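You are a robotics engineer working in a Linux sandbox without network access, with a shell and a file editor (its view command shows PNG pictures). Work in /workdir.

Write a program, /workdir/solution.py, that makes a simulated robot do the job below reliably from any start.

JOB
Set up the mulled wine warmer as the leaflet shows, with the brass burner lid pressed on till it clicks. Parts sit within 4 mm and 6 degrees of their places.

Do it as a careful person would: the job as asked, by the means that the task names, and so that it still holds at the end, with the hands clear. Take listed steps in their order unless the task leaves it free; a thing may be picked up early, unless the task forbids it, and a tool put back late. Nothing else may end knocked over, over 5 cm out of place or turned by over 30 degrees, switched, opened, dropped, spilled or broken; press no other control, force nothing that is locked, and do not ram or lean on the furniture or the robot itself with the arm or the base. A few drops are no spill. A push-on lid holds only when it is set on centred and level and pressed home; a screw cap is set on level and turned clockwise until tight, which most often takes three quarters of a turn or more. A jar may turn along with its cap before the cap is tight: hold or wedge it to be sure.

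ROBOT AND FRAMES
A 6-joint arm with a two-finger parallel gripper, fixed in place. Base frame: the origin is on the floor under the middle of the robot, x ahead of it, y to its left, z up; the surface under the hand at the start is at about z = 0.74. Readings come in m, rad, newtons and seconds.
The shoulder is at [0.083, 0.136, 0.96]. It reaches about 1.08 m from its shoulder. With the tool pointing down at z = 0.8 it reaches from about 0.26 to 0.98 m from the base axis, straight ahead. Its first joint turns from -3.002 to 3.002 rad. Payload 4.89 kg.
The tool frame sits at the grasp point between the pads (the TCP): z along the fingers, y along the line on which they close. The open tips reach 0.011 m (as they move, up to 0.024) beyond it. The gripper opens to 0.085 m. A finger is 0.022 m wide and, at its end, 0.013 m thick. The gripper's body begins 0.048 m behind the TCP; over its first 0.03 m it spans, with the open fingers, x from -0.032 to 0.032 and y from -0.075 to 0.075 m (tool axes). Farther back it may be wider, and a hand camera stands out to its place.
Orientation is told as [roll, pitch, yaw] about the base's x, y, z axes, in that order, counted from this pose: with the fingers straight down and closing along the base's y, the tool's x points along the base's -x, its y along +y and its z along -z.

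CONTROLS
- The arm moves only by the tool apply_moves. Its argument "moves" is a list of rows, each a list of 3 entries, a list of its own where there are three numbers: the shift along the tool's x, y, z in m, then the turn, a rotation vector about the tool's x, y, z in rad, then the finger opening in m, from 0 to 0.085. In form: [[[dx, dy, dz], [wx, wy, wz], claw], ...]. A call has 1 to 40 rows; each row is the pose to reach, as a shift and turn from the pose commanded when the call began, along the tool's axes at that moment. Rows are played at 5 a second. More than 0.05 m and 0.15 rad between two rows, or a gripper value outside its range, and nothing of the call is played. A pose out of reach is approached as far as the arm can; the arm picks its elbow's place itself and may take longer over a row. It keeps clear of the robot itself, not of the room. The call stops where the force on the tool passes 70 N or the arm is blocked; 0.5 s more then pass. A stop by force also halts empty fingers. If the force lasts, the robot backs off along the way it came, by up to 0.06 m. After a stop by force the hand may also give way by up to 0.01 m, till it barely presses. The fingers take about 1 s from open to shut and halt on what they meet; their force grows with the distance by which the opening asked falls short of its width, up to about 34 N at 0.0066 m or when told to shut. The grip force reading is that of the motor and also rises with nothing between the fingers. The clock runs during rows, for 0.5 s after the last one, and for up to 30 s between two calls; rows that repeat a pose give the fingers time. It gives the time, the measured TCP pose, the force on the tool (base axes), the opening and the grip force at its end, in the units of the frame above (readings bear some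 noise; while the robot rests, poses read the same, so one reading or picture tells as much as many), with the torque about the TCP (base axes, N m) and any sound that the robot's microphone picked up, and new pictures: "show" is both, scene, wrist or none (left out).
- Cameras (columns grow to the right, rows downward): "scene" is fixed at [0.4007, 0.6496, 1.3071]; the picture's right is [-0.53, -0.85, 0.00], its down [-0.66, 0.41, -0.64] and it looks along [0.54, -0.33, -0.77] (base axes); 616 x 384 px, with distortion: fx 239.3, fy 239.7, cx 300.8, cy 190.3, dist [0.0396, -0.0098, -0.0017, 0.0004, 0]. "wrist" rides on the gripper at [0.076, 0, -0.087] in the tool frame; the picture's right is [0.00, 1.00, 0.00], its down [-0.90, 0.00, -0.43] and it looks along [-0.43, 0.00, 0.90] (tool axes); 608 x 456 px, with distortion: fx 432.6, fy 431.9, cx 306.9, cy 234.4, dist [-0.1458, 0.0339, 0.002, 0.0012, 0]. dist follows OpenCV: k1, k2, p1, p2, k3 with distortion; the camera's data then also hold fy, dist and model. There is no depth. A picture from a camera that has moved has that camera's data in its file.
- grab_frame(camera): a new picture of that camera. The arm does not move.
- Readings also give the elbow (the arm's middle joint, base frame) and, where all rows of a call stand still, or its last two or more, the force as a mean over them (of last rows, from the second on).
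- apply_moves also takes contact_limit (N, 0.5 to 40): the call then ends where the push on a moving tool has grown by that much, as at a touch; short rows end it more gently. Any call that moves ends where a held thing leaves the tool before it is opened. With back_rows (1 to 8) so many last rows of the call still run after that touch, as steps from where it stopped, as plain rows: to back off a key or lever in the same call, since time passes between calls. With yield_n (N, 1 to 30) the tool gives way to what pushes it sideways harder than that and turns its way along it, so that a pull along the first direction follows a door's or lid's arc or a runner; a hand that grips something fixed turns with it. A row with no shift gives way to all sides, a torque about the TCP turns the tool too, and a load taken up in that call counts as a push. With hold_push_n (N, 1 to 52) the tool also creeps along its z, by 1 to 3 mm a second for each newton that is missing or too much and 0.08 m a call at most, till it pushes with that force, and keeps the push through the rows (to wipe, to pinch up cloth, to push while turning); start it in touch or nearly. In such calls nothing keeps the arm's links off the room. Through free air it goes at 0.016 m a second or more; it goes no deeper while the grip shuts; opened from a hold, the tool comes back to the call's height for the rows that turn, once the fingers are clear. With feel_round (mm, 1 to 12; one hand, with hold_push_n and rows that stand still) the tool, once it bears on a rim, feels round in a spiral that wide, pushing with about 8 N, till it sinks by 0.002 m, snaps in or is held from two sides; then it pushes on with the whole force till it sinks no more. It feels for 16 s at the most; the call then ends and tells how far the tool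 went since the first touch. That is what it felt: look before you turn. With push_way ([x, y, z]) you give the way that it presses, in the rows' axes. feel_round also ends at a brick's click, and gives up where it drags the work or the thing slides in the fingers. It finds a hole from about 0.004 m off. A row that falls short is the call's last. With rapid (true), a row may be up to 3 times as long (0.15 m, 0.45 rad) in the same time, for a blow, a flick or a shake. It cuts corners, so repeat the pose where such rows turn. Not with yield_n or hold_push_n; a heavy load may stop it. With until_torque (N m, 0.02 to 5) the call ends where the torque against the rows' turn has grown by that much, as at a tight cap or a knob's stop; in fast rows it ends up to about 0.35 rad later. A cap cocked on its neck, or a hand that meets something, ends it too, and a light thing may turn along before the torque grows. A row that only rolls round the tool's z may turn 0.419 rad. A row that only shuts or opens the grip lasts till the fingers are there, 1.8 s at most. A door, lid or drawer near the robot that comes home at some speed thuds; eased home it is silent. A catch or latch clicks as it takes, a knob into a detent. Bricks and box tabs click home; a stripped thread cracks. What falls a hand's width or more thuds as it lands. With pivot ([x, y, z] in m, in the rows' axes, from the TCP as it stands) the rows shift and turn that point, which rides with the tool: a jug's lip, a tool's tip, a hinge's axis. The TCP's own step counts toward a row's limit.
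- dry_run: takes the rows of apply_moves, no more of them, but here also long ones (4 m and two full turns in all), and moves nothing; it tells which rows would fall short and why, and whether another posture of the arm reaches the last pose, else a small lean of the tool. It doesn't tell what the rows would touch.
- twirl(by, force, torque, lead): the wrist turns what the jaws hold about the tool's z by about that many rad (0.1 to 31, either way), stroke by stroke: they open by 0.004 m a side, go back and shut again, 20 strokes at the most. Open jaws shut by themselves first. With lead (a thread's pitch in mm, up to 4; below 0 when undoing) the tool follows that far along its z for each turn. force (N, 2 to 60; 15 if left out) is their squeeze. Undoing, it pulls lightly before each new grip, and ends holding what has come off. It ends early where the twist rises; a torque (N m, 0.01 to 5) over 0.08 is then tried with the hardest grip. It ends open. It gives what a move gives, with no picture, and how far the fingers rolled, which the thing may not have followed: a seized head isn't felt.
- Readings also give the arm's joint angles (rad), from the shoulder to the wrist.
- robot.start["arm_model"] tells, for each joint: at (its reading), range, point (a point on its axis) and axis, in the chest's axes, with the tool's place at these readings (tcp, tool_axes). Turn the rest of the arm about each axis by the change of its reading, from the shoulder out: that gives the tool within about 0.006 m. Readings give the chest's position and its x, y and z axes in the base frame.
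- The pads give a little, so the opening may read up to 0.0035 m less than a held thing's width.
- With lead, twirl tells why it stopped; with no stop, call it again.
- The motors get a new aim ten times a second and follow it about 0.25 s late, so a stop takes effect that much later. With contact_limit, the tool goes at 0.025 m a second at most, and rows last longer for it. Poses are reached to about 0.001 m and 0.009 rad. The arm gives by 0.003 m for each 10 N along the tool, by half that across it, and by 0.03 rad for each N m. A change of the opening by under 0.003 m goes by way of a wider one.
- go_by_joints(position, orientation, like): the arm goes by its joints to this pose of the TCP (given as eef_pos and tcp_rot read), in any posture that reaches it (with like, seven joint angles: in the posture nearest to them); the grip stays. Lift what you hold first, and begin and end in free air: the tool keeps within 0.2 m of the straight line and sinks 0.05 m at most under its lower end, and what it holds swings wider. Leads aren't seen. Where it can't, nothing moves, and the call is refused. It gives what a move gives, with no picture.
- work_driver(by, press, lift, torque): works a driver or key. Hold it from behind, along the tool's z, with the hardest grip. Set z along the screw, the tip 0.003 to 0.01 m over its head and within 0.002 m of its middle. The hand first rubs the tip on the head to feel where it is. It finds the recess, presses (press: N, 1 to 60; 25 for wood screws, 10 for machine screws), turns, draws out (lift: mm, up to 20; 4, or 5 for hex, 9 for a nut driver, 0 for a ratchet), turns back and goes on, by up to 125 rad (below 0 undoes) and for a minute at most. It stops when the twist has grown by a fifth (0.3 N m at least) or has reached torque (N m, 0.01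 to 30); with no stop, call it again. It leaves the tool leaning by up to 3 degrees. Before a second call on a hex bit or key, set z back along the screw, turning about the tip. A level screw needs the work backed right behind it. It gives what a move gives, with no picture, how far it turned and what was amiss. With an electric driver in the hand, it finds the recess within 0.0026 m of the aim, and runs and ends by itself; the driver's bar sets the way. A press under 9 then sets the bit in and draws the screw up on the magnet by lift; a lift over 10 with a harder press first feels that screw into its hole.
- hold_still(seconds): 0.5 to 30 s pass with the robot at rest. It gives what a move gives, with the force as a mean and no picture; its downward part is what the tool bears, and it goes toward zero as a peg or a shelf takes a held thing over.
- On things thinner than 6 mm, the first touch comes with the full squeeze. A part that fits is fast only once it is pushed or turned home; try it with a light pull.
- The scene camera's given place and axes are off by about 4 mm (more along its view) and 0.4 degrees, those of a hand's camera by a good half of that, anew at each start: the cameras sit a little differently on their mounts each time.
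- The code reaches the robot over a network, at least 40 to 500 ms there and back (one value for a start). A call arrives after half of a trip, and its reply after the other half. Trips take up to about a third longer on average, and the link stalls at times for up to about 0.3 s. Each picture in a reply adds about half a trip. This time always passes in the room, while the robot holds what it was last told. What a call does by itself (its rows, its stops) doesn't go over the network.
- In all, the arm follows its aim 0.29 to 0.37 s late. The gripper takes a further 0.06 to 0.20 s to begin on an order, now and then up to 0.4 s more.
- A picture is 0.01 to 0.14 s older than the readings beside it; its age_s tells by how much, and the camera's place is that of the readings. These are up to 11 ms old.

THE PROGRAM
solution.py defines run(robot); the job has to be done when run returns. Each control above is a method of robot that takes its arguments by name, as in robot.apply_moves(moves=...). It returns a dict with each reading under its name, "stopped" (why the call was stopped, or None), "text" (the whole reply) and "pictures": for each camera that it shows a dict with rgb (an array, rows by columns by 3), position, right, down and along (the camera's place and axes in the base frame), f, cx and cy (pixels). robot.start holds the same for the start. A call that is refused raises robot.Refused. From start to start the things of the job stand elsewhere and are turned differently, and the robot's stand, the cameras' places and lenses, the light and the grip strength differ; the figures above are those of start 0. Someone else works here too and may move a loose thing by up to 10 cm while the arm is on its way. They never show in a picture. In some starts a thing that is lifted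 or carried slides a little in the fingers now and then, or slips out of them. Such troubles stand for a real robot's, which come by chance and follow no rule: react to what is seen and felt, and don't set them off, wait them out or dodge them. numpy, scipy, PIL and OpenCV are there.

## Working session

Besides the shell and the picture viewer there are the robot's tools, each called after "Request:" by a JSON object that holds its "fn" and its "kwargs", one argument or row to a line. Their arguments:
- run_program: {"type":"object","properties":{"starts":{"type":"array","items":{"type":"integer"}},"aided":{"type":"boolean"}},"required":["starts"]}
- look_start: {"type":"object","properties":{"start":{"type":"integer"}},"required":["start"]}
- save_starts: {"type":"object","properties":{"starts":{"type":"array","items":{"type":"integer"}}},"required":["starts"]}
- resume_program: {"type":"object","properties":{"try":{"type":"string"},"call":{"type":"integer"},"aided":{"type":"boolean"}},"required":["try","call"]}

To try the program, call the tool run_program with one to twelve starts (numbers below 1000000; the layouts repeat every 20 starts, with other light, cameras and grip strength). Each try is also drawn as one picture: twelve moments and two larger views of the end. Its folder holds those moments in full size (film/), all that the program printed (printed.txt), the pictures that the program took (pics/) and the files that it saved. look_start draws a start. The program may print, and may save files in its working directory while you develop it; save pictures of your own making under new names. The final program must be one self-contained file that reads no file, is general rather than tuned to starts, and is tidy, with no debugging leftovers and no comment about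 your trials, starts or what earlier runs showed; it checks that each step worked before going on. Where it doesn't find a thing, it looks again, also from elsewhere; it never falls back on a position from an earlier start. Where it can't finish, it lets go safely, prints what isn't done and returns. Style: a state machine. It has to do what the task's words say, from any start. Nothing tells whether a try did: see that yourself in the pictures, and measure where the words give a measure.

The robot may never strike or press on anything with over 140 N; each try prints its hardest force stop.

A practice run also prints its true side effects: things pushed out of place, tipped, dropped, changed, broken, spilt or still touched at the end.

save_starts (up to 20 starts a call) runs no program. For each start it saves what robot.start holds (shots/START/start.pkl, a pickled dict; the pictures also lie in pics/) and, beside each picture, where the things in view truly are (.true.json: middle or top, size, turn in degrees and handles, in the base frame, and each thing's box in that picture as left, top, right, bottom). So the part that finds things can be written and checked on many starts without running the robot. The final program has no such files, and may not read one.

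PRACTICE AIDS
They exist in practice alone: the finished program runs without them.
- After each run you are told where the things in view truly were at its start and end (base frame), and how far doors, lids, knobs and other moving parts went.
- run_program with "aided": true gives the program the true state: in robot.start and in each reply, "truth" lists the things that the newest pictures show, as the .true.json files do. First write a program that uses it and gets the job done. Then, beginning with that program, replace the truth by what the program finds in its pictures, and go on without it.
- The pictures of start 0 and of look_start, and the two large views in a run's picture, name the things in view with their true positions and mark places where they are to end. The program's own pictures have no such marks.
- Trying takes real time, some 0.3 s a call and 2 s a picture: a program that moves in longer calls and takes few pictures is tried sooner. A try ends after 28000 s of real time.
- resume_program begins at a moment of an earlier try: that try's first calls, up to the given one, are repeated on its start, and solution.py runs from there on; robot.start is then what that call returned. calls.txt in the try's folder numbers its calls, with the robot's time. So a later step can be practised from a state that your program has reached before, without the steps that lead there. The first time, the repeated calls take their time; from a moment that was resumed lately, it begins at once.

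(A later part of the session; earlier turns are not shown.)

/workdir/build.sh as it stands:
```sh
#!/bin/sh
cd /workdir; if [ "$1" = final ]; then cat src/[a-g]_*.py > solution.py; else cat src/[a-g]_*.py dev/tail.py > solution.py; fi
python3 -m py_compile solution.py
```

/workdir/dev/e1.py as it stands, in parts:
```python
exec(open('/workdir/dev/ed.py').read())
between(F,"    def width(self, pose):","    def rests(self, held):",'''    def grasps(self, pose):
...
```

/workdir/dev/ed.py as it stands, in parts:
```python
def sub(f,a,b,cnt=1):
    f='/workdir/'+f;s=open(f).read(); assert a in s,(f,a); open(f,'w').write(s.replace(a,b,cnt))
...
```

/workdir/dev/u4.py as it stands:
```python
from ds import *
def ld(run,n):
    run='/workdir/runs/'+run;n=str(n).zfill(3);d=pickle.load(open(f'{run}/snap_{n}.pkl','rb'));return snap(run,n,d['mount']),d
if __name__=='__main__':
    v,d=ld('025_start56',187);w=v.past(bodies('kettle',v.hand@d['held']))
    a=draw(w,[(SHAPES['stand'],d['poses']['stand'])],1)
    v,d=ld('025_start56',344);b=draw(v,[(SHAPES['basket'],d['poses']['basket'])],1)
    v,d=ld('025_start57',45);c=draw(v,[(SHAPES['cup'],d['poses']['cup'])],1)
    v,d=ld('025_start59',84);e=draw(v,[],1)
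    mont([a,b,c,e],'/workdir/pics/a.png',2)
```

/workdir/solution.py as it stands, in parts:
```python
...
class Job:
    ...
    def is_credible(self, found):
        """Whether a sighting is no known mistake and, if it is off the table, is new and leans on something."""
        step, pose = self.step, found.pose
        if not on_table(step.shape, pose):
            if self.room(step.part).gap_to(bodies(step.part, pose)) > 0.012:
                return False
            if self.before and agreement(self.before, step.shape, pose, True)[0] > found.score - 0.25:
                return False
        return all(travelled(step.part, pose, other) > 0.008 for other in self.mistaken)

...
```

```bash
cd /workdir && cat src/f_plan.py; sed -n 1,330p src/g_job.py | head -c 17000
```

```text
# ---------------------------------------------------------------- room to move

WAYS = np.vstack([circle(np.cos(up), np.sin(up), 120) for up in np.radians([-60, -30, 0, 30, 60])] + [-UP, UP])
BERTH = 0.02    # how far the hand and its load keep from other things on their way
WIDE = 0.024    # how much wider than a part the fingers open to take it
NARROW = 0.009  # the same, where room is scarce
PAD = 0.011     # the pads pinch this far beyond the tool's origin
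HOUSING = lathe((0.035, -0.055), (0.06, -0.03), (0.06, 0.03), (0.035, 0.055))[::4]
KNUCKLES = box((-0.013, 0.013), (-0.076, 0.076), (-0.1, -0.024))
PALM = [lathe((0.039, -0.048), (0.039, -0.2))[::3],
        box((0.03, 0.097), (-0.016, 0.016), (-0.12, -0.077)),
        box((-0.061, -0.03), (-0.025, 0.025), (-0.12, -0.074))]


def bodies(name, pose):
    return [apply(pose, piece) for piece in SHAPES[name].pieces]


def hand_bodies(pose, pieces):
    """The hand and the wrist, with further pieces that are given in the tool's frame."""
    return [apply(pose, piece) for piece in PALM + pieces] + [HOUSING + joint for joint in wrist_joints(pose)]


def fingers(opening):
    return [KNUCKLES, *finger_pieces(opening)]


def headroom(pose, pieces):
    """How far the hand stays over the table."""
    return np.vstack(hand_bodies(pose, pieces))[:, 2].min() - TABLE


class Room:
    """Things that stand about, each convex piece as how far it reaches in many directions."""

    def __init__(self, poses):
        self.extents = np.array([(apply(pose, piece) @ WAYS.T).max(0) for name, pose in poses.items()
                                 for piece in SHAPES[name].walls or SHAPES[name].pieces]).reshape(-1, len(WAYS))

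    def gaps(self, others):
        """The gap in each direction between each of some other bodies and each of these things."""
        return np.array([(body @ WAYS.T).min(0) for body in others])[:, None] - self.extents

    def gap_to(self, others):
        return self.gaps(others).max(2).min(initial=1.0)

    def gap(self, pose, pieces):
        return self.gap_to(hand_bodies(pose, pieces))

    def least_height(self, pose, pieces):
        """How low the hand may be, here and turned like this, to keep clear of these things and of the table."""
        lacks, rising = BERTH - self.gaps(hand_bodies(pose, pieces)), WAYS[:, 2] > 0
        lacks = lacks[lacks[..., WAYS[:, 2] == 0].min(2) > 0]
        for_table = BERTH + 0.005 - headroom(pose, pieces)
        return pose[2, 3] + (lacks[:, rising] / WAYS[rising, 2]).min(1).max(initial=for_table)

    def route(self, corners, pieces, lowest):
        """A way by these corners, nowhere higher than it must be. It lingers at both ends, so as not to cut them."""
        start, goal = corners[0], corners[-1]
        poses = [start] + through(start, corners[1:])
        for _ in range(2):
            needs = maximum_filter([max(lowest, self.least_height(pose, pieces)) for pose in poses], 3)
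            for end in (start, goal):
                needs = np.maximum(needs, [end[2, 3] - 1.5 * apart(place(pose), place(end)) for pose in poses])
            poses = [within_reach(shifted(pose, (z - pose[2, 3]) * UP)) for pose, z in zip(poses, needs)]
        legs = [through(leg[0], leg[1:], 0.045, 0.145) for leg in ([start, poses[0]], poses, [poses[-1], goal])]
        return [pose for leg in legs for pose in leg + leg[-1:]]


def risk(poses, held):
    """How far and how high a way takes a held part."""
    feet = np.array([place(pose @ held) for pose in poses])
    return np.linalg.norm(np.diff(feet, axis=0), axis=1) @ (feet[1:, 2] - TABLE + 0.02)


def backed(pose, by):
    """The hand drawn back along its fingers."""
    return pose @ rigid([0, 0, -by])


def awkwardness(pose):
    """What speaks against a pose of the hand: a far roll, a stretched arm."""
    return 0.06 * wrist_roll(pose) ** 2 + 10 * max(0.0, stretch(pose) - 0.95)


def tightness(gap, least=0.001):
    """What speaks against a gap between the hand and other things."""
    return 40 * max(0.0, 0.025 - gap) + 100 * max(0.0, 0.008 - gap) if gap > least else np.inf


def cheapest(options, further):
    """From (cost, option) pairs, the options in the order of their full cost.

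    further gives the rest of an option's cost, and is called only where that matters.
    """
    queue = [(cost, number, False, option) for number, (cost, option) in enumerate(options)]
    heapify(queue)
    while queue:
        cost, number, rated, option = heappop(queue)
        if rated:
            yield option
        elif (more := further(option)) < np.inf:
            heappush(queue, (cost + more, number, True, option))


@dataclass
class Step:
    """One step of the leaflet."""
    part: str
    task: str
    base: str               # what the part rests on
    rise: float             # its underside over that of its base
    entry: float            # how far over its seat it still touches nothing
    pinch: tuple            # how high over its underside it is pinched, and how wide it is there
    waist: tuple            # the same, for a part that has tipped over
    lean: float             # how far the hand may lean at the seat
    squeeze: float = 0.0026  # how much narrower the fingers are asked to shut
    touch: float = 3.5      # the push that tells of the seat, in newtons
    topples: tuple = ()     # a tilt from which it falls onto its underside

    @property
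    def shape(self):
        return SHAPES[self.part]

    @property
    def turns(self):
        """The turns about the vertical at which the part may be set down."""
        return np.arange(0, 2 * np.pi - 0.01, self.shape.period or np.pi / 24)

    @property
    def probes(self):
        """Offsets from the seat at which to try it, one after the other."""
        ways = np.radians([90, 270, 30, 210, 150, 330])
        turns = [level(0 * UP, yaw) for yaw in (0.02, -0.02) if self.shape.period]
        return [np.eye(4), *(rigid(0.0015 * heading(way)) for way in ways), *turns,
                *(rigid(0.0028 * heading(way + np.pi / 2)) for way in ways)]

    @property
    def level(self):
        """The height of its underside over the table, once in its place."""
        return self.rise + sum(step.level for step in STEPS if step.part == self.base)

    def grasps(self, pose):
        """Ways to grasp the part: what speaks against each, the pose of the hand and the width between its pads."""
        return sorted(self.righting_grasps(pose) if is_tipped(pose) else self.upright_grasps(pose),
                      key=lambda grasp: grasp[0])

    def upright_grasps(self, pose):
        height, width = self.pinch
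        for lean, yaw in product((0.0, 0.15, -0.15, 0.3, -0.3, 0.45, -0.45, 0.6, -0.6), np.arange(24) * np.pi / 12):
            for side, cost in self.pinches(wrap(yaw, np.pi)):
                pinch = (height + 0.008 * abs(lean)) * UP + side * heading(yaw + np.pi / 2)
                cost += 2 * abs(lean) + (abs(lean) > self.lean + 0.01)
                yield cost, pose @ backed(hand_at(pinch, yaw, lean), PAD), width

    def pinches(self, askew):
        """How far beside its middle the part may be pinched by a hand turned this much from its length.

        The kettle is pinched at its wall, best with a handle between the fingers and the camera.
        """
        if self.part == "kettle":
            return [(side, abs(askew - np.sign(side) * np.pi / 4)) for side in (-0.059, 0.059) if abs(askew) < 0.8]
        if self.part == "cradle":
            return [(0.0, 0.6 * abs(askew) + 3 * (abs(askew) > 0.55))]
        return [(0.0, 0.0)]

    def righting_grasps(self, pose):
        """The hand leans toward the part's top, and stands it up by leaning the other way.

        A grasp that can't do so may still take the part out of a tight place.
        """
        for (waist, width, cost), lean in product(self.waists(pose), np.arange(-14, 13) * 0.075):
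            hand = backed(hand_at(0 * UP, 0.0, lean), PAD)
            lift = max(0.0, 0.003 - headroom(waist @ hand, fingers(width)))
            hand = waist @ shifted(hand, lift * UP)
            if lift < min(0.01, 0.006 / np.cos(lean)) and Room({self.part: pose}).gap(hand, []) > 0.002:
                held = self.squared(inverse(hand) @ pose)
                for rest in self.rests(held, width)[:1]:
                    cost += 0.3 * (lean > 0) + 3 * (tilt_of(rest) > tilt_of(pose) - 0.5)
                    yield cost + lean ** 2 + lean_of(rest @ inverse(held)) ** 2, hand, width

    def waists(self, pose):
        """Where a tipped part can be pinched: frames with y from pad to pad, each with its width and its cost."""
        height, width = self.waist
        length, over = self.shape.corners[:, 2].max(), turn([np.pi, 0, 0])
        if is_lying(pose):
            along = level(place(pose), bearing(pose[:3, 2])) @ nudge([0, 0, 0, 0, tilt_of(pose) - np.pi / 2, 0])
            for yaw in (0.0, np.pi):
                for roll in (0.0, 0.15, -0.15, 0.3, -0.3):
                    yield along @ level([height, 0, 0], yaw) @ nudge([0, 0, 0, roll, 0, 0]), width, 4 * abs(roll)
                if length + WIDE < OPEN:
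                    yield along @ level([length / 2, 0, 0], yaw + np.pi / 2), length, 0.5
            return
        for yaw in self.turns[::max(1, len(self.turns) // 16)]:
            yield pose @ rigid(height * UP, over) @ level(0 * UP, yaw), width, 0.0
            for end in (-0.06, 0.06) * (self.part == "cradle"):
                yield pose @ rigid([end, 0, 0.002], over) @ level(0 * UP, yaw), 0.0234, 4.0

    def squared(self, held):
        """A round part's pose in the hand, spun to have its x axis in one plane with the fingers."""
        return held if self.shape.period else held @ level(0 * UP, bearing(held[2, :3]))

    def rests(self, held, width):
        """Poses over the origin in which the hand could leave the part on the table, the most upright first."""
        rests = []
        for tilt in sorted((0.0, *self.topples, *self.shape.tipped)):
            for sign in (1, -1):
                rest = self.shape.resting(sign * tilt, TABLE + 0.016 * (tilt in self.topples))
                hand = rest @ inverse(held)
                if lean_of(hand) < 1.25 and headroom(hand, fingers(width)) > 0.001:
                    rests.append(rest)
                    break
        return rests


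STEPS = [
    Step("cup", "the fuel cup in the stand's ring", base="stand", rise=0.010, entry=0.011,
         pinch=(0.024, 0.0478), waist=(0.021, 0.0478), lean=0.15),
    Step("lid", "the burner lid pressed onto the cup", base="cup", rise=0.028, entry=0.011,
         pinch=(0.025, 0.0316), waist=(0.005, 0.0545), lean=0.1, topples=(1.08,)),
    Step("kettle", "the kettle in the forks", base="stand", rise=0.073, entry=0.028,
         pinch=(0.063, 0.0052), waist=(0.063, 0.0052), lean=0.3, squeeze=0.0052, touch=6.0),
    Step("basket", "the spice basket in the kettle's ring", base="kettle", rise=0.004, entry=0.011,
         pinch=(0.053, 0.0397), waist=(0.03, 0.039), lean=0.45),
    Step("cradle", "the sugar cradle across the kettle", base="kettle", rise=0.080, entry=0.022,
         pinch=(0.014, 0.0547), waist=(0.008, 0.0547), lean=0.6, topples=(1.0,)),
    Step("loaf", "the sugar loaf in the cradle", base="cradle", rise=0.003, entry=0.019,
         pinch=(0.052, 0.0405), waist=(0.04, 0.042), lean=0.6, squeeze=0.0034),
]


# ---------------------------------------------------------------- the job

HIGH = 1.16             # from here the hand surveys the table
FAR = 0.19              # from this far back it looks at a part before it grasps it
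NEAR = 0.065            # and then from this far
LOOSE = 0.014           # how much wider than a part the fingers open to leave it


class Trouble(Exception):
    """A step went wrong; the machine goes on in the given state."""

    def __init__(self, what, state):
        super().__init__(what)
        self.state = state


class Job:
    """The state machine. Each state is a method that returns the next state."""

    TROUBLES = 12       # for each step

    def __init__(self, robot):
        self.robot = robot
        self.arm = Arm(robot)
        self.mount = np.zeros(6)
        self.poses = {}         # where things were seen last
        self.built = []         # the parts that are in their places
        self.held = None        # the held part's pose in the tool's frame
        self.past_load = None   # a view in that frame, less what the part hides
        self.hand = None        # the pose that the hand is making for
        self.target = None      # and that for the held part
        self.width = None       # the part's width where it is pinched
        self.before = None      # a view of the warmer without the part
        self.area = None        # the outline of what is known to be table
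        self.space = None       # and of where there is no wall
        self.failed = []        # poses of the hand that were tried for this part in vain
        self.mistaken = []      # sightings of it that a closer look didn't bear out
        self.reviewed = False   # whether the warmer was checked since
        self.troubles = 0

    @property
    def step(self):
        return STEPS[len(self.built)]

    @property
    def anchor(self):
        """The largest thing in sight that tells where the warmer is."""
        return "kettle" if "kettle" in self.built else "stand"

    def run(self, state):
        while state:
            try:
                state = state()
            except (Trouble, self.robot.Refused) as trouble:
                print(f"{trouble}.")
                self.troubles += 1
                state = getattr(trouble, "state", self.back_off) if self.troubles <= self.TROUBLES else self.give_up

    # ------------------------------------------------------------ moving

    def room(self, *left_out):
        return Room({name: pose for name, pose in self.poses.items() if name not in left_out})

    def load(self):
        return [] if self.held is None else bodies(self.step.part, self.held)

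    def exposure(self, hand):
        """What speaks against a pose with the hand or the wrist out where there may be a wall."""
        if self.space is None:
            return 0.0
        out = max(beyond(self.space, point) for point in (place(hand), wrist_joints(hand)[0]))
        return (max(0.0, out - 0.05) / 0.04) ** 2

    def moved_freely(self, done):
        """Checks a move through free air."""
        if self.held is not None and not self.arm.holds:
            self.held = None
            raise Trouble(f"The {self.step.part} slipped out of the fingers", self.recover)
        if not done:
            raise Trouble("The arm didn't get where it was sent", self.back_off)

    def route(self, *corners, lowest=TABLE):
        room = self.room() if self.held is None else self.room(self.step.part)
        pieces = fingers(max(self.arm.claw, self.arm.opening)) + self.load()
        return room.route([*corners[:-1], within_reach(corners[-1])], pieces, lowest)

    def routes(self, goal):
        """Ways to a pose, the best first. An empty hand stays high; a load goes low, and round things where it can."""
        start = self.arm.aim
        if self.held is None:
            heights = sorted((start[2, 3], goal[2, 3]), reverse=True)
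            return (self.route(start, goal, lowest=max(z, 1.12 * ("leaflet" not in self.poses))) for z in heights)
        line, aside = path(start, goal), heading(bearing(place(goal) - place(start)) + np.pi / 2)
        vias = [shifted(line[len(line) * k // 3], by * aside) for k in (1, 2) for by in (-0.14, -0.07, 0.07, 0.14)]
        detours = [self.route(start, via, goal) for via in vias
                   if apart(place(start), place(goal)) > 0.15 and beyond(self.area, place(via)) < 0 and reachable(via)]
        return iter(sorted([self.route(start, goal), *detours], key=lambda poses: risk(poses, self.held)))

    def travel(self, *goals):
        """Goes to the first of these poses that the arm can get to; if it is stopped, it comes back the way it went."""
        arm, start = self.arm, self.arm.aim
        routes = chain.from_iterable(map(self.routes, goals))
        best = next(routes)
        poses = next(filter(arm.can_play, chain([best], routes)), best)
        done = arm.play(poses, **(dict(contact_limit=15) if self.exposure(poses[-1]) > 0.25 else {}))
        if not done and (self.held is None or arm.holds):
            reached = np.argmin([np.abs(pose - arm.aim).max() for pose in poses])
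            arm.play(through(arm.aim, poses[:reached][::-1] + [start]))
            self.failed.append(self.hand)
        self.moved_freely(done)

    def placing_hand(self, rise=0.0):
        return shifted(self.target @ inverse(self.held), rise * UP)

    def lower(self, entry):
        """Lines the part up over its target and lowers it till it bears; gives how high it stayed."""
        self.moved_freely(self.arm.land(self.placing_hand(entry)))
        self.arm.lift(-entry - 0.006, 0.0012, contact_limit=self.step.touch)
        self.moved_freely(True)
        return self.arm.pose[2, 3] - self.placing_hand()[2, 3]

    def let_go(self):
        self.poses[self.step.part] = self.target
        self.held = None
        self.arm.grip(self.arm.opening + LOOSE)

    def set_aside(self):
        """Leaves the part on the table, as nearly upright as the hold allows."""
        self.target = self.choose_spot()
        self.hand = self.placing_hand()
        self.gauge_hold(self.look_from(self.placing_hand(0.04)))
        self.moved_freely(self.arm.move(self.placing_hand(0.014), 0.013))
        if not on_table(self.step.shape, self.target):
            self.moved_freely(self.arm.move(self.placing_hand(), 0.003))
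        elif self.lower(0.01) > 0.008:
            self.arm.lift(0.03)
            raise Trouble(f"The {self.step.part} met something on the table", self.put_down)
        self.let_go()
        self.moved_freely(self.arm.move(within_reach(backed(self.arm.aim, 0.1)), 0.015))

    # ------------------------------------------------------------ seeing

    def look(self):
        picture = self.robot.grab_frame(camera="wrist")["pictures"]["wrist"]
        return View(picture, self.mount, self.arm.pose, self.arm.opening)

    def look_from(self, *goals):
        self.travel(*goals)
        return self.look()

    def look_about(self, goal):
        """A view from a pose or, where the robot's own body bars that, from nearer to the space ahead of it."""
        inward, room = ([0.55, 0.0, 0.0] - place(goal)) * [1, 1, 0], self.room()
        others = [shifted(goal, share * inward) for share in (0.15, 0.3, 0.45, 0.6)]
        for hand in others:
            hand[2, 3] = max(hand[2, 3], room.least_height(hand, fingers(OPEN)))
        return self.look_from(goal, *others)

    @staticmethod
    def lookouts(middle, turns, lean=0.22):
        """Poses from which the camera looks all round a point."""
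        point = middle * min(1.0, 0.6 / apart(middle, 0 * UP))
        return [hand_at([*point[:2], HIGH], bearing(point) + np.radians(by), lean) for by in turns]

    def lookout_toward(self, spot):
        """A pose for a better look at a doubtful spot, which stays near the stand."""
        middle = place(self.poses["stand"])
        way = bearing(spot - middle)
        point = middle + heading(way) * np.clip(apart(spot, middle) - 0.12, 0.0, 0.32)
        return hand_at([*point[:2], 1.08], way)

    def over_stand(self, z=1.09):
        """Two poses of the hand over the stand, its camera clear of the forks."""
        middle = place(self.poses["stand"])
        yaw = arm_bearing(middle)
        yaw += wrap(yaw_of(self.poses["stand"]) + np.pi / 2 - yaw, np.pi)
        return [hand_at([*middle[:2], z], yaw + by) for by in (0.0, -np.sign(yaw - arm_bearing(middle)) * 2.0)]

    def free_for(self, name):
        """Tells of places on the table whether a thing could stand there."""
        def allowed(spots):
            free = apart(spots, ARM_AXIS) < 1.15
            if "stand" in self.poses:
                free &= apart(spots, place(self.poses["stand"])) < 0.75
            for other, pose in self.poses.items():
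                x, y, _ = np.moveaxis(apply(inverse(pose), spots), -1, 0)
                if other == "leaflet":
                    free &= (other == name) | (y < 0) | (abs(x + 0.134) > 0.22)
                elif other != name and name != "stand":
                    free &= np.hypot(x, y) > 0.035
            return free
        return allowed

    def find(self, name, views):
        toward = place(self.poses["stand"]) if name == "leaflet" else None
        return best_of(sightings_in(views, SHAPES[name], self.free_for(name), toward=toward), SURE + 0.05)

    def sightings_of(self, name, views, lookouts):
        """Sightings of a standing thing: in the views, from nearer to doubtful spots, and from each lookout."""
        lookouts, doubted = list(lookouts), []
        while True:
            found = self.find(name, views)
            if found:
                yield found
            is_new = found and found.score > HINT and all(apart(place(found.pose), spot) > 0.02 for spot in doubted)
            if is_new and len(doubted) < 4 and "stand" in self.poses:
                doubted.append(place(found.pose))
                views = [self.look_about(self.lookout_toward(doubted[-1]))]
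            elif lookouts:
                views = [self.look_about(lookouts.pop(0))]
            else:
                return

    def seek(self, name, views, lookouts):
        """Finds a standing thing, by one sure sighting or by three fair ones that agree."""
        fair = []
        for found in self.sightings_of(name, views, lookouts):
            if found.score >= SEEN:
                if found.score >= SURE or sum(travelled(name, found.pose, pose) < 0.008 for pose in fair) >= 2:
                    self.poses[name] = found.pose
                    return True
                fair.append(found.pose)
        return False

    def fallen(self, views, spot, reach):
        """Sightings of the part near a spot, any way up, first on the table and then on the warmer."""
        step, middle, free = self.step, place(self.poses["stand"]), self.free_for(self.step.part)
        known = [body for name, pose in self.poses.items() for body in bodies(name, pose)]
        past_known = [view.past(known) for view in views]
        searches = [(past_known, lambda spots: free(spots) & (apart(spots, spot) < reach), 0.0)]
        if reach < 0.2 and apart(spot, middle) < reach + 0.14:
            heights = dict.fromkeys([round(step.level, 2), 0.01, *(0.08, 0.15) * ("kettle" in self.built)])
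            searches += [(views, lambda spots: apart(spots, middle) < 0.14, height) for height in heights]
        for (seen_in, allowed, height), tilt in product(searches, (0.0, *step.shape.tipped)):
            if tilt < 2 or height < 0.02 or height > 0.1:
                for found in sightings_in(seen_in, step.shape, allowed, tilt, TABLE + height,
                                          PERCHED if height else ON_TABLE):
                    if self.is_credible(found):
                        yield found

    def is_credible(self, found):
        """Whether a sighting is no known mistake and, if it is off the table, is new and leans on something."""
        step, pose = self.step, found.pose
        if not on_table(step.shape, pose):
            if self.room(step.part).gap_to(bodies(step.part, pose)) > 0.012:
                return False
            if self.before and agreement(self.before, step.shape, pose, True)[0] > max(0.25, found.score - 0.25):
                return False
        return all(travelled(step.part, pose, other) > 0.008 for other in self.mistaken)

    def identify(self, views, spot, reach):
        """The best sighting of the part near a spot; where none is certain, it may be leaning on something."""
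        sightings = []
        for found in self.fallen(views, spot, reach):
            if found.score >= CERTAIN:
                return found
            sightings.append(found)
        sightings.sort(key=lambda found: -found.score)
        return self.or_askew(sightings[0], views, [found.pose for found in sightings[:3]]) if sightings else None

    def or_askew(self, found, views, poses):
        """A sighting or, where that fits clearly better, the part tilted from one of these poses."""
        askew = (tilted for pose in poses for tilted in sightings_askew(views, self.step.shape, pose))
        tilted = best_of(filter(self.is_credible, askew), CERTAIN)
        return tilted if tilted and tilted.score > found.score + 0.08 else found

    def examine(self, spot, reach):
        """Looks closely at a spot from two sides; tells whether the part was found there."""
        middle, room = place(self.poses["stand"]), self.room()
        if apart(spot, middle) < 0.14:
            hands = self.over_stand()
        else:
            hands = []
            for yaw in bearing(spot - [*self.area.mean((0, 1)), 0.0]) + np.array([-0.7, 0.7]):
                point = spot - heading(yaw) * max(0.03, beyond(self.area, spot) + 0.03)
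                hands.append(max((within_reach(hand_at([*point[:2], z], yaw)) for z in (0.96, 1.01, 1.06, 1.11)),
                                 key=lambda hand: min(room.gap(hand, fingers(OPEN)), 0.05)))
        found = self.identify([self.look_about(hand) for hand in hands], spot, reach)
        if found and found.score >= SEEN:
            self.poses[self.step.part] = found.pose
        return self.step.part in self.poses

    def in_place(self, pose, enough):
        """Looks from above whether the part sits level in its seat, near this pose."""
        step = self.step
        views = map(self.look_from, self.over_stand(max(0.96, pose[2, 3] + step.pinch[0] + 0.15)))
        found = best_of((settle(step.shape, pose, [view], ON_TABLE, (8, 5, 3, 2, 2)) for view in views), SURE)
        if found.score < enough or travelled(step.part, self.seat_pose(), found.pose) > 0.004:
            return False
        self.poses[step.part] = found.pose
        return True

    def follow(self, view, earlier=()):
        """Finds the part afresh in a near view; tells whether it is still where it was."""
        name, shape, pose = self.step.part, self.step.shape, self.poses[self.step.part]
        found = best_of(sightings_near(view, shape, pose, freedom(shape, pose), self.free_for(name)), SURE)
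        may_lean = self.room(name).gap_to(bodies(name, found.pose)) < 0.003
        if found.score < (CERTAIN if may_lean else SEEN):
            found = self.or_askew(found, [view, *earlier], [pose])
        if found.score < SEEN:
            self.failed.append(self.hand)
            self.mistaken += [pose] * (not on_table(shape, pose))
            raise Trouble(f"The {name} isn't where it was", self.search)
        slack = 0.012 if not earlier else 0.003 if on_table(shape, found.pose) else 0.007
        stayed = travelled(name, pose, found.pose) < slack
        if stayed:
            found = settle(shape, found.pose, [view, *earlier], freedom(shape, found.pose))
        self.poses[name] = found.pose
        return stayed

    def gauge_hold(self, view):
        """Looks whether the part has slid, swung or turned between the fingers."""
        name, shape, near = self.step.part, self.step.shape, view.from_hand()
        if name == "kettle":
            self.held = after_swing(near, shape, self.held)
        else:
            self.held = after_slide(near, shape, self.held, -view.hand[2, :3])
        if shape.period:
            self.held = after_spin(near, shape, self.held)
        self.poses[name] = view.hand @ self.held
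        self.past_load = near.past(self.load())

    def look_past_load(self, name):
        """A view of a thing from a point that is low and on the way to the seat."""
        view, points = self.past_load, apply(self.poses[name], SHAPES[name].corners)
        here, over, room = self.arm.aim, self.placing_hand(self.step.entry + 0.02), self.room(self.step.part)
        rated = []
        for shift in box(*[np.arange(-5, 6) * 0.04] * 2, (0.0, 0.04, 0.09, 0.15)):
            hand = shifted(over, shift)
            if reachable(hand) and beyond(self.area, place(hand @ self.held)) < 0:
```

```bash
cd /workdir && sed -n 328,680p src/g_job.py
```

```text
        for shift in box(*[np.arange(-5, 6) * 0.04] * 2, (0.0, 0.04, 0.09, 0.15)):
            hand = shifted(over, shift)
            if reachable(hand) and beyond(self.area, place(hand @ self.held)) < 0:
                seen = view.index(view.project(points, hand @ view.pose))[2].mean()
                way = apart(place(here), place(hand)) + np.linalg.norm(shift)
                rated.append((2 * max(0.0, 0.5 - seen) + 0.5 * way + shift[2], hand))
        roomy = (pair for pair in sorted(rated, key=lambda pair: pair[0])
                 if room.gap(pair[1], fingers(self.arm.opening) + self.load()) > BERTH)
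        hands = cheapest(islice(roomy, 10),
                         lambda hand: 10 * risk(self.route(here, hand) + self.route(hand, over), self.held))
        view = self.look_from(*islice(hands, 3), shifted(over, 0.15 * UP))
        self.gauge_hold(view)
        return view.past(bodies(self.step.part, self.poses[self.step.part]))

    # ------------------------------------------------------------ choosing

    def first_in_reach(self, options, hands, lack):
        """The first option whose poses of the hand the arm can get through, else the very first.

        hands gives an option's poses; lack is the trouble to raise where there is no option at all.
        """
        barred, first = [], next(options, None)
        if first is None:
            raise lack
        for option in islice(chain([first], options), 200):
            start, *further = map(within_reach, hands(option))
            forearm = wrist_joints(start)[2]
            if all(np.linalg.norm(forearm - other) > 0.03 for other in barred):
                if any(self.arm.can_play(poses + through(start, further)) for poses in islice(self.routes(start), 2)):
                    return option
                barred.append(forearm)
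        return first

    def choose_grasp(self):
        """The hand's pose at the part, the part's width there, and the fingers' opening: less where room is scarce."""
        step, pose, room = self.step, self.poses[self.step.part], self.room(self.step.part)

        def crowding(grasp):
            hand, pieces = grasp[0], fingers(grasp[2])
            if room.gap(hand, pieces) < 0.001:
                return np.inf
            load = bodies(step.part, inverse(hand) @ pose)
            coming = [within_reach(backed(hand, by)) for by in (0.0, 0.02, 0.045, 0.075, 0.11, 0.15, FAR)]
            leaving = [within_reach(shifted(backed(hand, 0.045), z * UP)) for z in (0.0, 0.04, 0.08, 0.12)]
            gaps = [room.gap(on, pieces) for on in coming] + [room.gap(on, pieces + load) for on in leaving]
            return tightness(min(gaps))

        options = []
        for cost, hand, width in step.grasps(pose):
            if reachable(hand) and reachable(backed(hand, NEAR)):
                cost += self.doubt(hand) + self.exposure(backed(hand, FAR)) + awkwardness(backed(hand, NEAR))
                options += [(cost, (hand, width, width + WIDE)), (cost + 0.8, (hand, width, width + NARROW))]
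        lack = Trouble(f"There is no room to grasp the {step.part}", self.search)
        return self.first_in_reach(cheapest(options, crowding), lambda grasp: [backed(grasp[0], FAR), grasp[0]], lack)

    def doubt(self, hand):
        """How often a pose like this one has failed."""
        return sum(np.abs(hand - other).max() < 0.2 for other in self.failed if other is not None)

    def seat_pose(self):
        """Where the part belongs: on its base, turned like the stand, with its play used toward the middle."""
        stand = self.poses["stand"]
        x, y, _ = 0.75 * apply(inverse(stand), place(self.poses[self.step.base]))
        return stand @ rigid([x, 0.0 if self.step.part == "cradle" else y, self.step.level])

    def choose_turn(self):
        """The part on its seat, turned so as to leave the hand most room."""
        step, loose = self.step, fingers(self.arm.opening + LOOSE)
        around, under = self.room(step.part, *self.built), self.room(step.part)

        def crowding(hand):
            gaps = [under.gap(hand, [KNUCKLES])] + [around.gap(shifted(hand, z * UP), loose) for z in (0.0, 0.04, 0.08)]
            return tightness(min(gaps), 0.004)

        hands = [self.seat_pose() @ level(0 * UP, yaw) @ inverse(self.held) for yaw in step.turns]
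        options = [(awkwardness(hand), hand) for hand in hands
                   if reachable(hand) and (step.part != "lid" or lean_of(hand) < 0.1)]
        lack = Trouble(f"The {step.part} needs another hold", self.put_down)
        hand = self.first_in_reach(cheapest(options, crowding), lambda hand: [shifted(hand, 0.07 * UP), hand], lack)
        return hand @ self.held

    def choose_spot(self):
        """The part on a free spot of the table, near by, where it is easy to grasp anew."""
        step, room, here = self.step, self.room(self.step.part), self.arm.aim
        spots = grid(0.5, 0.05) + place(self.poses["stand"]) * [1, 1, 0]
        spots = [spot for spot in spots if beyond(self.area, spot) < -0.03]

        def crowding(hands):
            if not all(map(reachable, hands)):
                return np.inf
            gap = min(room.gap(hands[0], self.load()), *(room.gap(hand, fingers(OPEN)) for hand in hands))
            strain = max(self.exposure(hand) + 10 * max(0.0, abs(stretch(hand) - 0.65) - 0.2) for hand in hands)
            return strain + tightness(gap - 0.025, -0.02) + awkwardness(hands[0]) + self.doubt(hands[0])

        options = []
        for rank, rest in enumerate(step.rests(self.held, self.width)):
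            holds = [rest @ inverse(self.held), backed(rest @ inverse(self.held), 0.1)]
            if is_tipped(rest) and on_table(step.shape, rest):
                holds += [backed(hand, by) for _, hand, _ in step.grasps(rest)[:1] for by in (FAR, 0.0)]
            for spot, yaw in product(spots, np.arange(12) * np.pi / 6):
                hands = [level(spot, yaw) @ hold for hold in holds]
                way = apart(spot, place(here)) + 0.1 * abs(wrist_roll(hands[0]) - wrist_roll(here))
                options.append((3 * rank + way + 2 * max(0.0, abs(bearing(spot)) - 1.0), hands))
        lack = Trouble(f"There is no room to put the {step.part} down", self.back_off)
        return self.first_in_reach(cheapest(options, crowding), lambda hands: hands, lack)[0] @ self.held

    # ------------------------------------------------------------ states

    def get_ready(self):
        self.arm.unfold()
        return self.survey

    def survey(self):
        """Finds the stand, gauges the hand's camera on it, and finds all the rest."""
        self.poses.clear()
        scene = View(self.robot.grab_frame(camera="scene")["pictures"]["scene"])
        if not self.seek("stand", [scene], self.lookouts(place(self.arm.pose), (0, 60, 120, -60, -120))):
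            raise Trouble("The stand wasn't found", self.survey)
        middle = place(self.poses["stand"])
        views = [self.look_about(pose) for pose in self.lookouts(middle, (70, 20, -30, -80, -130))]
        found = best_of((found for view in views[1:] if (found := self.find("stand", [view]))), CERTAIN)
        if not found or found.score < SEEN:
            raise Trouble("The stand isn't where it seemed to be", self.survey)
        self.poses["stand"], = fit([(SHAPES["stand"], found.pose, views)], ON_TABLE, (9, 6, 4, 3, 2), self.mount)
        middle = place(self.poses["stand"])
        more = self.lookouts(middle, (-100, -50, 0, 50, 100, 150), 0.4) + self.lookouts(middle, (150, 50, -50, -150), 0)
        for name in ("leaflet", "kettle", "cup", "lid", "basket", "loaf", "cradle"):
            self.seek(name, views, more)
        near = [self.look_from(hand_at([*middle[:2], 1.0], bearing(middle) + by)) for by in (-1.6, 1.4)]
        stand, = fit([(SHAPES["stand"], self.poses["stand"], views + near)], ON_TABLE, (5, 4, 3, 2, 2), self.mount)
        if min(agreement(view, SHAPES["stand"], stand)[0] for view in near) < SURE:
            raise Trouble("The stand has moved", self.survey)
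        self.poses["stand"] = stand
        corners = [body for name, pose in self.poses.items() for body in bodies(name, pose)]
        self.area = outline_of(corners)
        self.space = outline_of([*corners, self.robot.start["eef_pos"], box((0.0, 0.3), (-0.3, 0.3), [0.0])])
        return self.begin

    def begin(self):
        """Starts on a step."""
        self.failed, self.mistaken, self.reviewed, self.troubles = [], [], False, 0
        self.before = self.look_from(self.over_stand()[0])
        return self.approach

    def search(self):
        """Looks for the part where it was last, then all over the table."""
        name, middle = self.step.part, place(self.poses["stand"])
        last = self.poses.pop(name, None)
        self.arm.claw = OPEN
        if not any(self.examine(*spot) for spot in self.likely_spots(middle if last is None else place(last))):
            self.mistaken.clear()
            self.troubles += 3
            raise Trouble(f"The {name} wasn't found", self.search)
        seat = self.seat_pose()
        if name != "lid" and travelled(name, seat, self.poses[name]) < 0.008 and self.in_place(seat, SURE):
            return self.accept
        return self.review if on_table(self.step.shape, self.poses[name]) and not self.reviewed else self.approach

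    def likely_spots(self, last):
        """Spots to be examined, each with how far around it; the hand looks about for them as they are needed."""
        middle, doubted = place(self.poses["stand"]), []
        yield last, 0.16
        for lookout in self.lookouts(middle, (-30, -80, 20, -130, 70, 120)) + self.lookouts(middle, (180, 60, -60), 0):
            sightings = self.fallen([self.look_about(lookout)], middle, 0.75)
            for found in sorted(sightings, key=lambda found: -found.score)[:2]:
                spot = place(found.pose)
                is_new = all(apart(spot, other) > 0.06 for other in doubted)
                if is_new and found.score > HINT + max(0.0, beyond(self.area, spot)):
                    doubted.append(spot)
                    yield spot, 0.08
        yield middle, 0.16

    def review(self):
        """After a mishap, looks whether the warmer has shifted and whether its topmost part is still in place."""
        views = [self.look_from(hand) for hand in self.over_stand()]
        shape, pose = SHAPES[self.anchor], self.poses[self.anchor]
        found = best_of((found for view in views for found in sightings_near(view, shape, pose, ON_TABLE)), SURE)
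        found = settle(shape, found.pose, views)
        if found.score >= SEEN and travelled(self.anchor, pose, found.pose) > 0.0015:
            for name in ["stand", *self.built]:
                self.poses[name] = found.pose @ inverse(pose) @ self.poses[name]
        if self.built:
            top = self.built.pop()
            if not self.in_place(self.poses[top], SEEN):
                self.before = None
                raise Trouble(f"The {top} is out of its place", self.search)
            self.built.append(top)
        self.reviewed = True
        return self.approach

    def approach(self):
        """Brings the open hand just over the part, checking twice where the part is."""
        step = self.step
        if step.part not in self.poses:
            return self.search
        self.arm.claw = OPEN
        self.hand, self.width, claw = self.choose_grasp()
        view = self.look_from(backed(self.hand, FAR))
        self.realign(view)
        self.arm.claw = claw
        self.moved_freely(self.arm.move(backed(self.hand, NEAR)))
        self.realign(self.look(), [view])
        return self.grasp

    def realign(self, view, earlier=()):
        """Takes the grasp along with the part, if that is nearly where it was; a round part's spin tells nothing."""
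        name, before = self.step.part, self.poses[self.step.part]
        if not self.follow(view, earlier):
            if self.troubles > 1:
                self.failed.append(self.hand)
            raise Trouble(f"The {name} has moved", self.approach)
        after = self.poses[name]
        if not self.step.shape.period:
            after = after @ level(0 * UP, yaw_of(inverse(after) @ before))
        self.hand = after @ inverse(before) @ self.hand

    def grasp(self):
        """Lowers the fingers round the part, shuts them gently and lifts it a little."""
        step, arm, pose, claw = self.step, self.arm, self.poses[self.step.part], self.arm.claw
        if not arm.land(self.hand, step=0.005, contact_limit=5):
            self.failed.append(self.hand)
            raise Trouble(f"The fingers didn't get round the {step.part}", self.back_off)
        found = settle(step.shape, pose, [self.look()], freedom(step.shape, pose), (8, 5, 3, 2))
        if found.score < 0.35 or travelled(step.part, pose, found.pose) > 0.004:
            raise Trouble(f"The {step.part} isn't between the fingers", self.back_off)
        arm.grip(self.width - step.squeeze)
        if not arm.holds or arm.opening > self.width + 0.003:
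            arm.grip(claw)
            self.failed.append(self.hand)
            raise Trouble(f"The fingers didn't shut on the {step.part} as they should", self.back_off)
        self.held = step.squared(inverse(arm.pose) @ pose)
        self.held[1, 3] -= place(inverse(arm.pose) @ self.hand)[1]
        self.moved_freely(arm.move(backed(arm.aim, 0.045), 0.012))
        self.gauge_hold(self.look())
        return self.carry if on_table(step.shape, pose) and not is_tipped(pose) else self.put_down

    def put_down(self):
        """Sets the part on the table, to take a better hold of it."""
        self.set_aside()
        raise Trouble(f"The {self.step.part} was set down for a new hold", self.search)

    def carry(self):
        """Carries the part to a point near its seat, and looks whether the warmer is still where it was."""
        self.target = self.choose_turn()
        name, pose = self.anchor, self.poses[self.anchor]
        view = self.look_past_load(name)
        found, = fit([(SHAPES[name], pose, [view])], IN_PLACE)
        is_there = agreement(view, SHAPES[name], found)[0] >= HINT and travelled(name, pose, found) <= 0.003
        if not is_there and not self.reviewed:
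            raise Trouble(f"The {name} isn't where it was", self.put_down)
        return self.seat

    def seat(self):
        """Lowers the part into its seat; where it stays on the rim, tries again a little to each side."""
        step = self.step
        self.target = middle = self.choose_turn()
        self.travel(self.placing_hand(step.entry + 0.02))
        self.moved_freely(self.arm.move(self.placing_hand(step.entry + 0.004), 0.008))
        self.arm.grip(0.0)
        self.gauge_hold(self.look())
        for offset in step.probes:
            self.target = middle @ offset
            for _ in range(2):
                held, short = self.held, self.lower(step.entry)
                if -0.0055 < short < (0.0048 if step.part == "lid" else 0.0035):
                    return self.press if step.part == "lid" else self.check
                self.moved_freely(self.arm.lift(max(0.004, step.entry - short), 0.005))
                self.gauge_hold(self.look())
                has_slid = travelled(step.part, held, self.held) > 0.002
                if short > 0 and not has_slid:
                    break
        self.moved_freely(self.arm.lift(0.02))
        self.reviewed = False
        raise Trouble(f"The {step.part} didn't go into its seat", self.put_down)

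    def press(self):
        """Presses the lid home till it clicks."""
        arm = self.arm
        arm.heard = ""
        arm.play([arm.aim] * 15, hold_push_n=45)
        arm.unload()
        if not any(sound in arm.heard for sound in ("snap", "click")):
            arm.lift(0.03, 0.005)
            raise Trouble("The lid didn't click", self.carry)
        return self.check

    def check(self):
        """Lets go and looks whether the part sits where it belongs."""
        step, seat = self.step, self.target
        self.let_go()
        self.moved_freely(self.arm.lift(0.07))
        self.arm.claw = OPEN
        if not self.in_place(seat, SEEN) and step.part != "lid":
            self.reviewed = False
            raise Trouble(f"The {step.part} isn't seen in its place", self.search)
        return self.accept

    def accept(self):
        self.built.append(self.step.part)
        return self.begin if len(self.built) < len(STEPS) else self.finish

    def back_off(self):
        """Draws the hand back and, if it is empty, turns it fingers down, which frees a folded wrist."""
        arm = self.arm
        arm.move(within_reach(backed(arm.aim, NEAR)), 0.013, contact_limit=15)
        self.moved_freely(True)
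        if self.held is not None:
            return self.carry
        if lean_of(arm.aim) > 0.5:
            upright, room = hand_at(place(arm.aim), arm_bearing(place(arm.aim)) + wrist_roll(arm.aim)), self.room()
            upright[2, 3] = max(upright[2, 3], room.least_height(upright, fingers(OPEN)))
            arm.play(room.route([arm.aim, within_reach(upright)], fingers(OPEN), TABLE), contact_limit=15)
        return self.survey if self.area is None else self.approach

    def recover(self):
        """Takes the hand up and away from a part that has fallen."""
        self.poses[self.step.part] = level([*place(self.arm.pose)[:2], TABLE])
        self.reviewed = False
        self.arm.grip(self.arm.opening + LOOSE)
        self.arm.move(within_reach(shifted(backed(self.arm.aim, 0.08), 0.04 * UP)), 0.02)
        return self.search

    def finish(self):
        self.arm.lift(0.02)
        print("The mulled wine warmer is set up.")

    def give_up(self):
        """Puts down what the hand holds, clears the work and tells what is left to do."""
        arm = self.arm
        try:
            if self.held is not None:
                self.set_aside()
        except (Trouble, self.robot.Refused) as trouble:
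            print(f"{trouble}.")
        if self.held is not None:
            arm.lift(TABLE - arm.aim[2, 3], 0.005, contact_limit=self.step.touch)
            self.let_go()
        arm.lift(max(0.0, 1.05 - arm.aim[2, 3]), contact_limit=10)
        print("Not done: " + "; ".join(step.task for step in STEPS[len(self.built):]) + ".")


def run(robot):
    job = Job(robot)
    job.run(job.get_ready)
```

```bash
cd /workdir && cat dev/tail.py dev/w2.py dev/ed.py dev/jb.py; ls runs | tail -30
```

```text
# ======== development logging
import pickle, time, traceback
INDUCE = dict(cup=1, lid=1, kettle=1, basket=1, cradle=1, loaf=1)
SALT = 3
FLIP = dict(cup=1.5, basket=1.5, cradle=1.85, loaf=1.55) if 0 else {}
FORCE = dict(cup=[lambda c, h, w: w < .04, lambda c, h, w: abs(h[2, 1]) > .25 and c < 4.2], basket=[lambda c, h, w: w > .05, lambda c, h, w: abs(h[2, 1]) > .25 and c < 4.2], loaf=[lambda c, h, w: abs(h[2, 1]) > .25 and c < 4.2],
             cradle=[lambda c, h, w: w < .03, lambda c, h, w: True, lambda c, h, w: 3.8 < c < 4]) if 0 else {}
_LOG = open('log.txt', 'w', buffering=1)
def log(*a): print(*a, file=_LOG)
class _Spy:
    def __init__(s, robot): s._r = robot; s.start = robot.start; s.Refused = robot.Refused; s.truth = {}; s.n = 0; s.calls = 0; s.last_seen = {}; s.part = None; s.lost = None
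    def __getattr__(s, k):
        f = getattr(s._r, k)
        def g(**kw):
            o = f(**kw); s.calls += 1
            if k == 'grab_frame':
                for t in o.get('truth') or []:
                    was = s.last_seen.get(t['name']); s.last_seen[t['name']] = t
                    if was and t['name'].split()[-1] != s.part and 'leaflet' not in t['name'] and np.abs(np.subtract(was['centre'], t['centre'])).max() > .0035: log('   NOTE moved', t['name'], was['centre'], t['centre'], t['tilt'])
                s.truth = {t['name'].split()[-1]: t for t in o.get('truth') or []}; s.last = o
                if s.lost in s.truth: t = s.truth[s.lost]; log('   LANDED', s.lost, t['centre'], 'foot', t['foot_top_z'][0], 'tilt', t['tilt']); s.lost = None
            elif k == 'dry_run':
                if 'short' in o['text']: log('   DRY', len(kw['moves']), o['text'][:150])
            else:
                opts = {a: b for a, b in kw.items() if a != 'moves'}
                log(f"   #{s.calls} {k} n={len(kw.get('moves', []))} {opts or ''} t={o.get('time')} p={o.get('eef_pos')} r={o.get('tcp_rot')} F={o.get('mean force', o.get('ft_force'))} op={o.get('opening')} g={o.get('grip_force')}", o.get('joint angles') if 'short' in o.get('text', '') else '',
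                    ('STOP ' + o['stopped'][:110]) if o.get('stopped') else '', ('HEARD ' + o['heard']) if o.get('heard') else '', 'SHORT ' + o['text'][max(0, o['text'].index('short') - 60):][:260].replace('\n', ' ') if 'short' in o.get('text', '') else '')
            return o
        return g
def _fmt(p): return f"{(place(p) * 1e3).round(1)} yaw {np.degrees(yaw_of(p)):.1f} tilt {np.degrees(tilt_of(p)):.1f}"
class DevJob(Job):
    def look(s):
        v = super().look(); r = s.robot; pic = dict(r.last['pictures']['wrist']); pic['rgb'] = cv2.imencode('.png', pic['rgb'][:, :, ::-1])[1]
        pickle.dump(dict(pic=pic, hand=v.hand, truth=r.last.get('truth'), opening=s.arm.opening, mount=s.mount.copy(), poses=dict(s.poses), held=s.held, built=list(s.built)), open(f'snap_{r.calls:03d}.pkl', 'wb'))
        log(f'   #{r.calls} look'); return v
    legs = None; lost = None
    def travel(s, goal, *more):
        if s.legs is None: s.legs = {}; s.rng = np.random.default_rng([SALT, int(abs(s.poses['stand'][0, 3]) * 1e7) if 'stand' in s.poses else 0])
        n = s.step.part if s.held is not None else None
        if n in INDUCE and s.state_name in ('carry', 'seat'):
            left = s.legs.setdefault(n, int(s.rng.random() < 0.35) if s.rng.random() < INDUCE[n] else -1); s.legs[n] -= 1
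            if left == 0:
                poses = next(s.routes(goal)); poses = [p for p, q in zip(poses, [s.arm.aim] + poses) if np.abs(p - q).max() > 1e-6] or poses
                k = int(s.rng.integers(min(len(poses), 36))); rows = s.arm.rows(poses[:k + 3]); claw = s.arm.claw
                for r in rows[k:]: r[2] = s.arm.opening + 0.007
                rows += [rows[-1]] * 2
                s.arm.reading = s.robot.apply_moves(moves=rows); s.arm.aim = s.arm.pose
                log('   INDUCED', n, _fmt(poses[k] @ s.held), 'from stand %.0f' % (1e3 * apart(place(poses[k] @ s.held), place(s.poses['stand']))))
                s.robot.hold_still(seconds=1.0); s.held = None
                raise Trouble(f"The {n} slipped (induced)", s.recover)
        super().travel(goal, *more)
    def choose_grasp(s):
        st = s.step
        if st.part in FLIP:
            pose = s.poses[st.part]; g = [x for x in Step.grasps(st, pose) if lean_of(x[1]) > 0.55 and x[1][2, 0] < 0 and x[0] < 4]
            st.grasps = lambda p: g
        elif FORCE.get(st.part):
            f = FORCE[st.part].pop(0); g = [x for x in Step.grasps(st, s.poses[st.part]) if f(*x)]; log('   FORCED', len(g))
            if g: st.grasps = lambda p: g
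        try: r = super().choose_grasp()
        except Trouble: FLIP.pop(st.part, 0); raise
        finally: vars(st).pop('grasps', 0)
        log('   GRASP', st.part, 'lean %.2f roll %.2f width %.1f claw %.1f' % (lean_of(r[0]), r[0][2, 1], r[1] * 1e3, r[2] * 1e3)); return r
    def choose_turn(s):
        st = s.step
        if st.part in FLIP:
            tilt = FLIP.pop(st.part)
            st.rests = lambda held, width: sorted((st.shape.resting(k * tilt, TABLE + 0.03) for k in (1, -1)), key=lambda r: lean_of(r @ inverse(held)))[:1]
            try: s.set_aside()
            finally: vars(st).pop('rests', 0)
            log('   INDUCED', st.part, _fmt(s.target), 'from stand 0'); s.robot.lost = st.part
            raise Trouble(f"The {st.part} was turned over (induced)", s.search)
        return super().choose_turn()
    def set_aside(s):
        super().set_aside(); log('   ASIDE', s.step.part, _fmt(s.target))
    def tr(s, n):
        t = s.robot.truth.get(n)
        return f" TRUE {t['centre'][:2]} foot {t['foot_top_z'][0]} yaw {t['yaw']} tilt {t['tilt']}" if t else ''
    def gauge_hold(s, view):
        old = s.held; super().gauge_hold(view); n = s.step.part
        log('   HELD', n, 'same' if s.held is old else 'NEW', (place(s.held) * 1e3).round(1), 'world', _fmt(s.poses[n]), s.tr(n))
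    def follow(s, view, earlier=()):
        r = super().follow(view, earlier); n = s.step.part
        log('   FOLLOW', n, r, _fmt(s.poses[n]), s.tr(n)); return r
_best_of, _settle = best_of, settle
def settle(shape, pose, views, *a, **k):
    r = _settle(shape, pose, views, *a, **k)
    log('      settle', next(n for n, x in SHAPES.items() if x is shape), len(views), f'{r.score:.2f}', _fmt(r.pose)); return r
def _wrap(name):
    f = getattr(Job, name)
    def g(s, *a):
        log(f'== {name} {STEPS[min(len(s.built), 5)].part} call {s.robot.calls} cpu {time.process_time():.0f}')
        s.robot.part = STEPS[min(len(s.built), 5)].part
        s.state_name = name
        if name == 'recover': s.robot.lost = s.step.part
        try: r = f(s, *a)
        except Trouble as t: log('!! TROUBLE', t); raise
        if name == 'survey': log('   mount', (s.mount * 1e3).round(1), {n: _fmt(p) for n, p in s.poses.items()})
        if name == 'search': log('   FOUND', s.step.part, _fmt(s.poses[s.step.part]), s.tr(s.step.part))
        if name == 'accept': log('   CHECKED', s.built[-1], _fmt(s.poses[s.built[-1]]), s.tr(s.built[-1]))
        return r
    setattr(DevJob, name, g)
for _n in [n for n in vars(Job) if n in 'get_ready survey begin search approach grasp carry review seat press check accept back_off recover finish give_up put_down'.split()]: _wrap(_n)
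DevJob.TROUBLES = 12
def run(robot):
    try: job = DevJob(_Spy(robot)); job.run(job.get_ready)
    except Exception: log(traceback.format_exc()); raise
from jb import *
for run,part,k in (('041_start426','cradle',0),('040_start418','loaf',0),('040_start412','cradle',0),('040_start412','loaf',0),('040_start418','lid',1)):
    L=open(f'/workdir/runs/{run}/log.txt').read(); L=L[L.index('INDUCED '+part):]; n0=int(re.search(rf'== search {part} call (\d+)',L)[1])
    a=after(run,n0);b=after(run,a)
    j,v=job(run,b);v0,_=ld(run,a);views=[v0,v];mid=place(j.poses['stand']);t=time.time()
    f=j.identify(views,mid,.16); T=v.truth[part]
    print(run,part,f and ('%.2f'%f.score,fmt(f.pose)),T['centre'],T['tilt'],'%.0fs'%(time.time()-t))
    if run.endswith('426'):
        print([(round(x.score,2),fmt(x.pose)) for x in j.fallen(views,mid,.16)])
        if f: j.poses[part]=f.pose; g=j.choose_grasp(); print(lean_of(g[0]),g[1:])
def sub(f,a,b,cnt=1):
    f='/workdir/'+f;s=open(f).read(); assert a in s,(f,a); open(f,'w').write(s.replace(a,b,cnt))
def between(f,a,b,new):
    f='/workdir/'+f;s=open(f).read(); i=s.index(a); j=s.index(b,i) if b else len(s); open(f,'w').write(s[:i]+new+s[j:])
A,B,C,D,E_,F,G=['src/'+n+'.py' for n in 'a_base b_arm c_shapes d_vision e_finder f_plan g_job'.split()]
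T='dev/tail.py'
from u4 import *
import re
def after(run,n): return min(k for k in (int(f[-7:-4]) for f in glob.glob(f'/workdir/runs/{run}/snap_*')) if k>n)
def job(run,n):
    v,d=ld(run,n);j=Job.__new__(Job);j.mount=d['mount'];j.poses=dict(d['poses']);j.built=list(d['built']);j.held=d['held'];j.failed=[];j.mistaken=[];j.before=None
    L=open(f'/workdir/runs/{run}/log.txt').read()
    b=[int(m) for m in re.findall(r'== begin \w+ call (\d+)',L) if int(m)<n]
    if b:
        j.before,d0=ld(run,after(run,b[-1]));_,d0=ld(run,after(run,b[0]));C=[b for k,p in d0['poses'].items() for b in bodies(k,p)];j.area=outline_of(C);j.space=outline_of([*C,[.55,0,0],box((0.0, 0.3), (-0.3, 0.3), [0.0])])
    class Ar: pass
    j.arm=Ar();j.arm.aim=j.arm.pose=v.hand;j.arm.opening=j.arm.claw=d['opening']
    j.arm.can_play=lambda poses: True
    return j,v
def fmt(p): return f"{(place(p) * 1e3).round(1)} yaw {np.degrees(yaw_of(p)):.0f} tilt {np.degrees(tilt_of(p)):.0f}"
038_start376
038_start377
038_start378
038_start379
039_start400
039_start401
039_start402
039_start403
039_start404
039_start405
039_start406
039_start407
039_start408
039_start409
040_start410
040_start411
040_start412
040_start414
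040_start416
040_start417
040_start418
040_start419
041_start416
041_start420
041_start421
041_start422
041_start423
041_start424
041_start426
041_start427
```

```bash
cd /workdir && python3 - <<'EOF'
exec(open('/workdir/dev/ed.py').read())
sub(G, "> max(0.25, found.score - 0.25):", "> found.score - 0.25:")
EOF
./build.sh final && rm -rf src_v6 && cp -r src src_v6 && cp solution.py final_v6.py
awk 'length > 120 {print FILENAME": "FNR}' solution.py
grep -nE "INDUCE|pickle|open\(|truth|log\(|start [0-9]|trial|TODO|debug" solution.py
grep -n "print(" solution.py; wc -l solution.py; tail -5 solution.py
python3 - <<'EOF'
import ast,re
s=open('/workdir/solution.py').read(); t=ast.parse(s)
names=[n.name for n in ast.walk(t) if isinstance(n,(ast.FunctionDef,ast.ClassDef))]
names+=[x.id for n in t.body if isinstance(n,ast.Assign) for tt in n.targets for x in ast.walk(tt) if isinstance(x,ast.Name)]
names+=[a.asname or a.name for n in t.body if isinstance(n,(ast.Import,ast.ImportFrom)) for a in n.names]
print('unused:',[n for n in set(names) if len(re.findall(r'\b'+n+r'\b',s))<2])
EOF
```

```text
497:    shade = np.log(cv2.GaussianBlur(grey, (0, 0), 0.85) + 20)
1255:                print(f"{trouble}.")
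1852:        print("The mulled wine warmer is set up.")
1861:            print(f"{trouble}.")
1866:        print("Not done: " + "; ".join(step.task for step in STEPS[len(self.built):]) + ".")
1871 solution.py


def run(robot):
    job = Job(robot)
    job.run(job.get_ready)
unused: []
```

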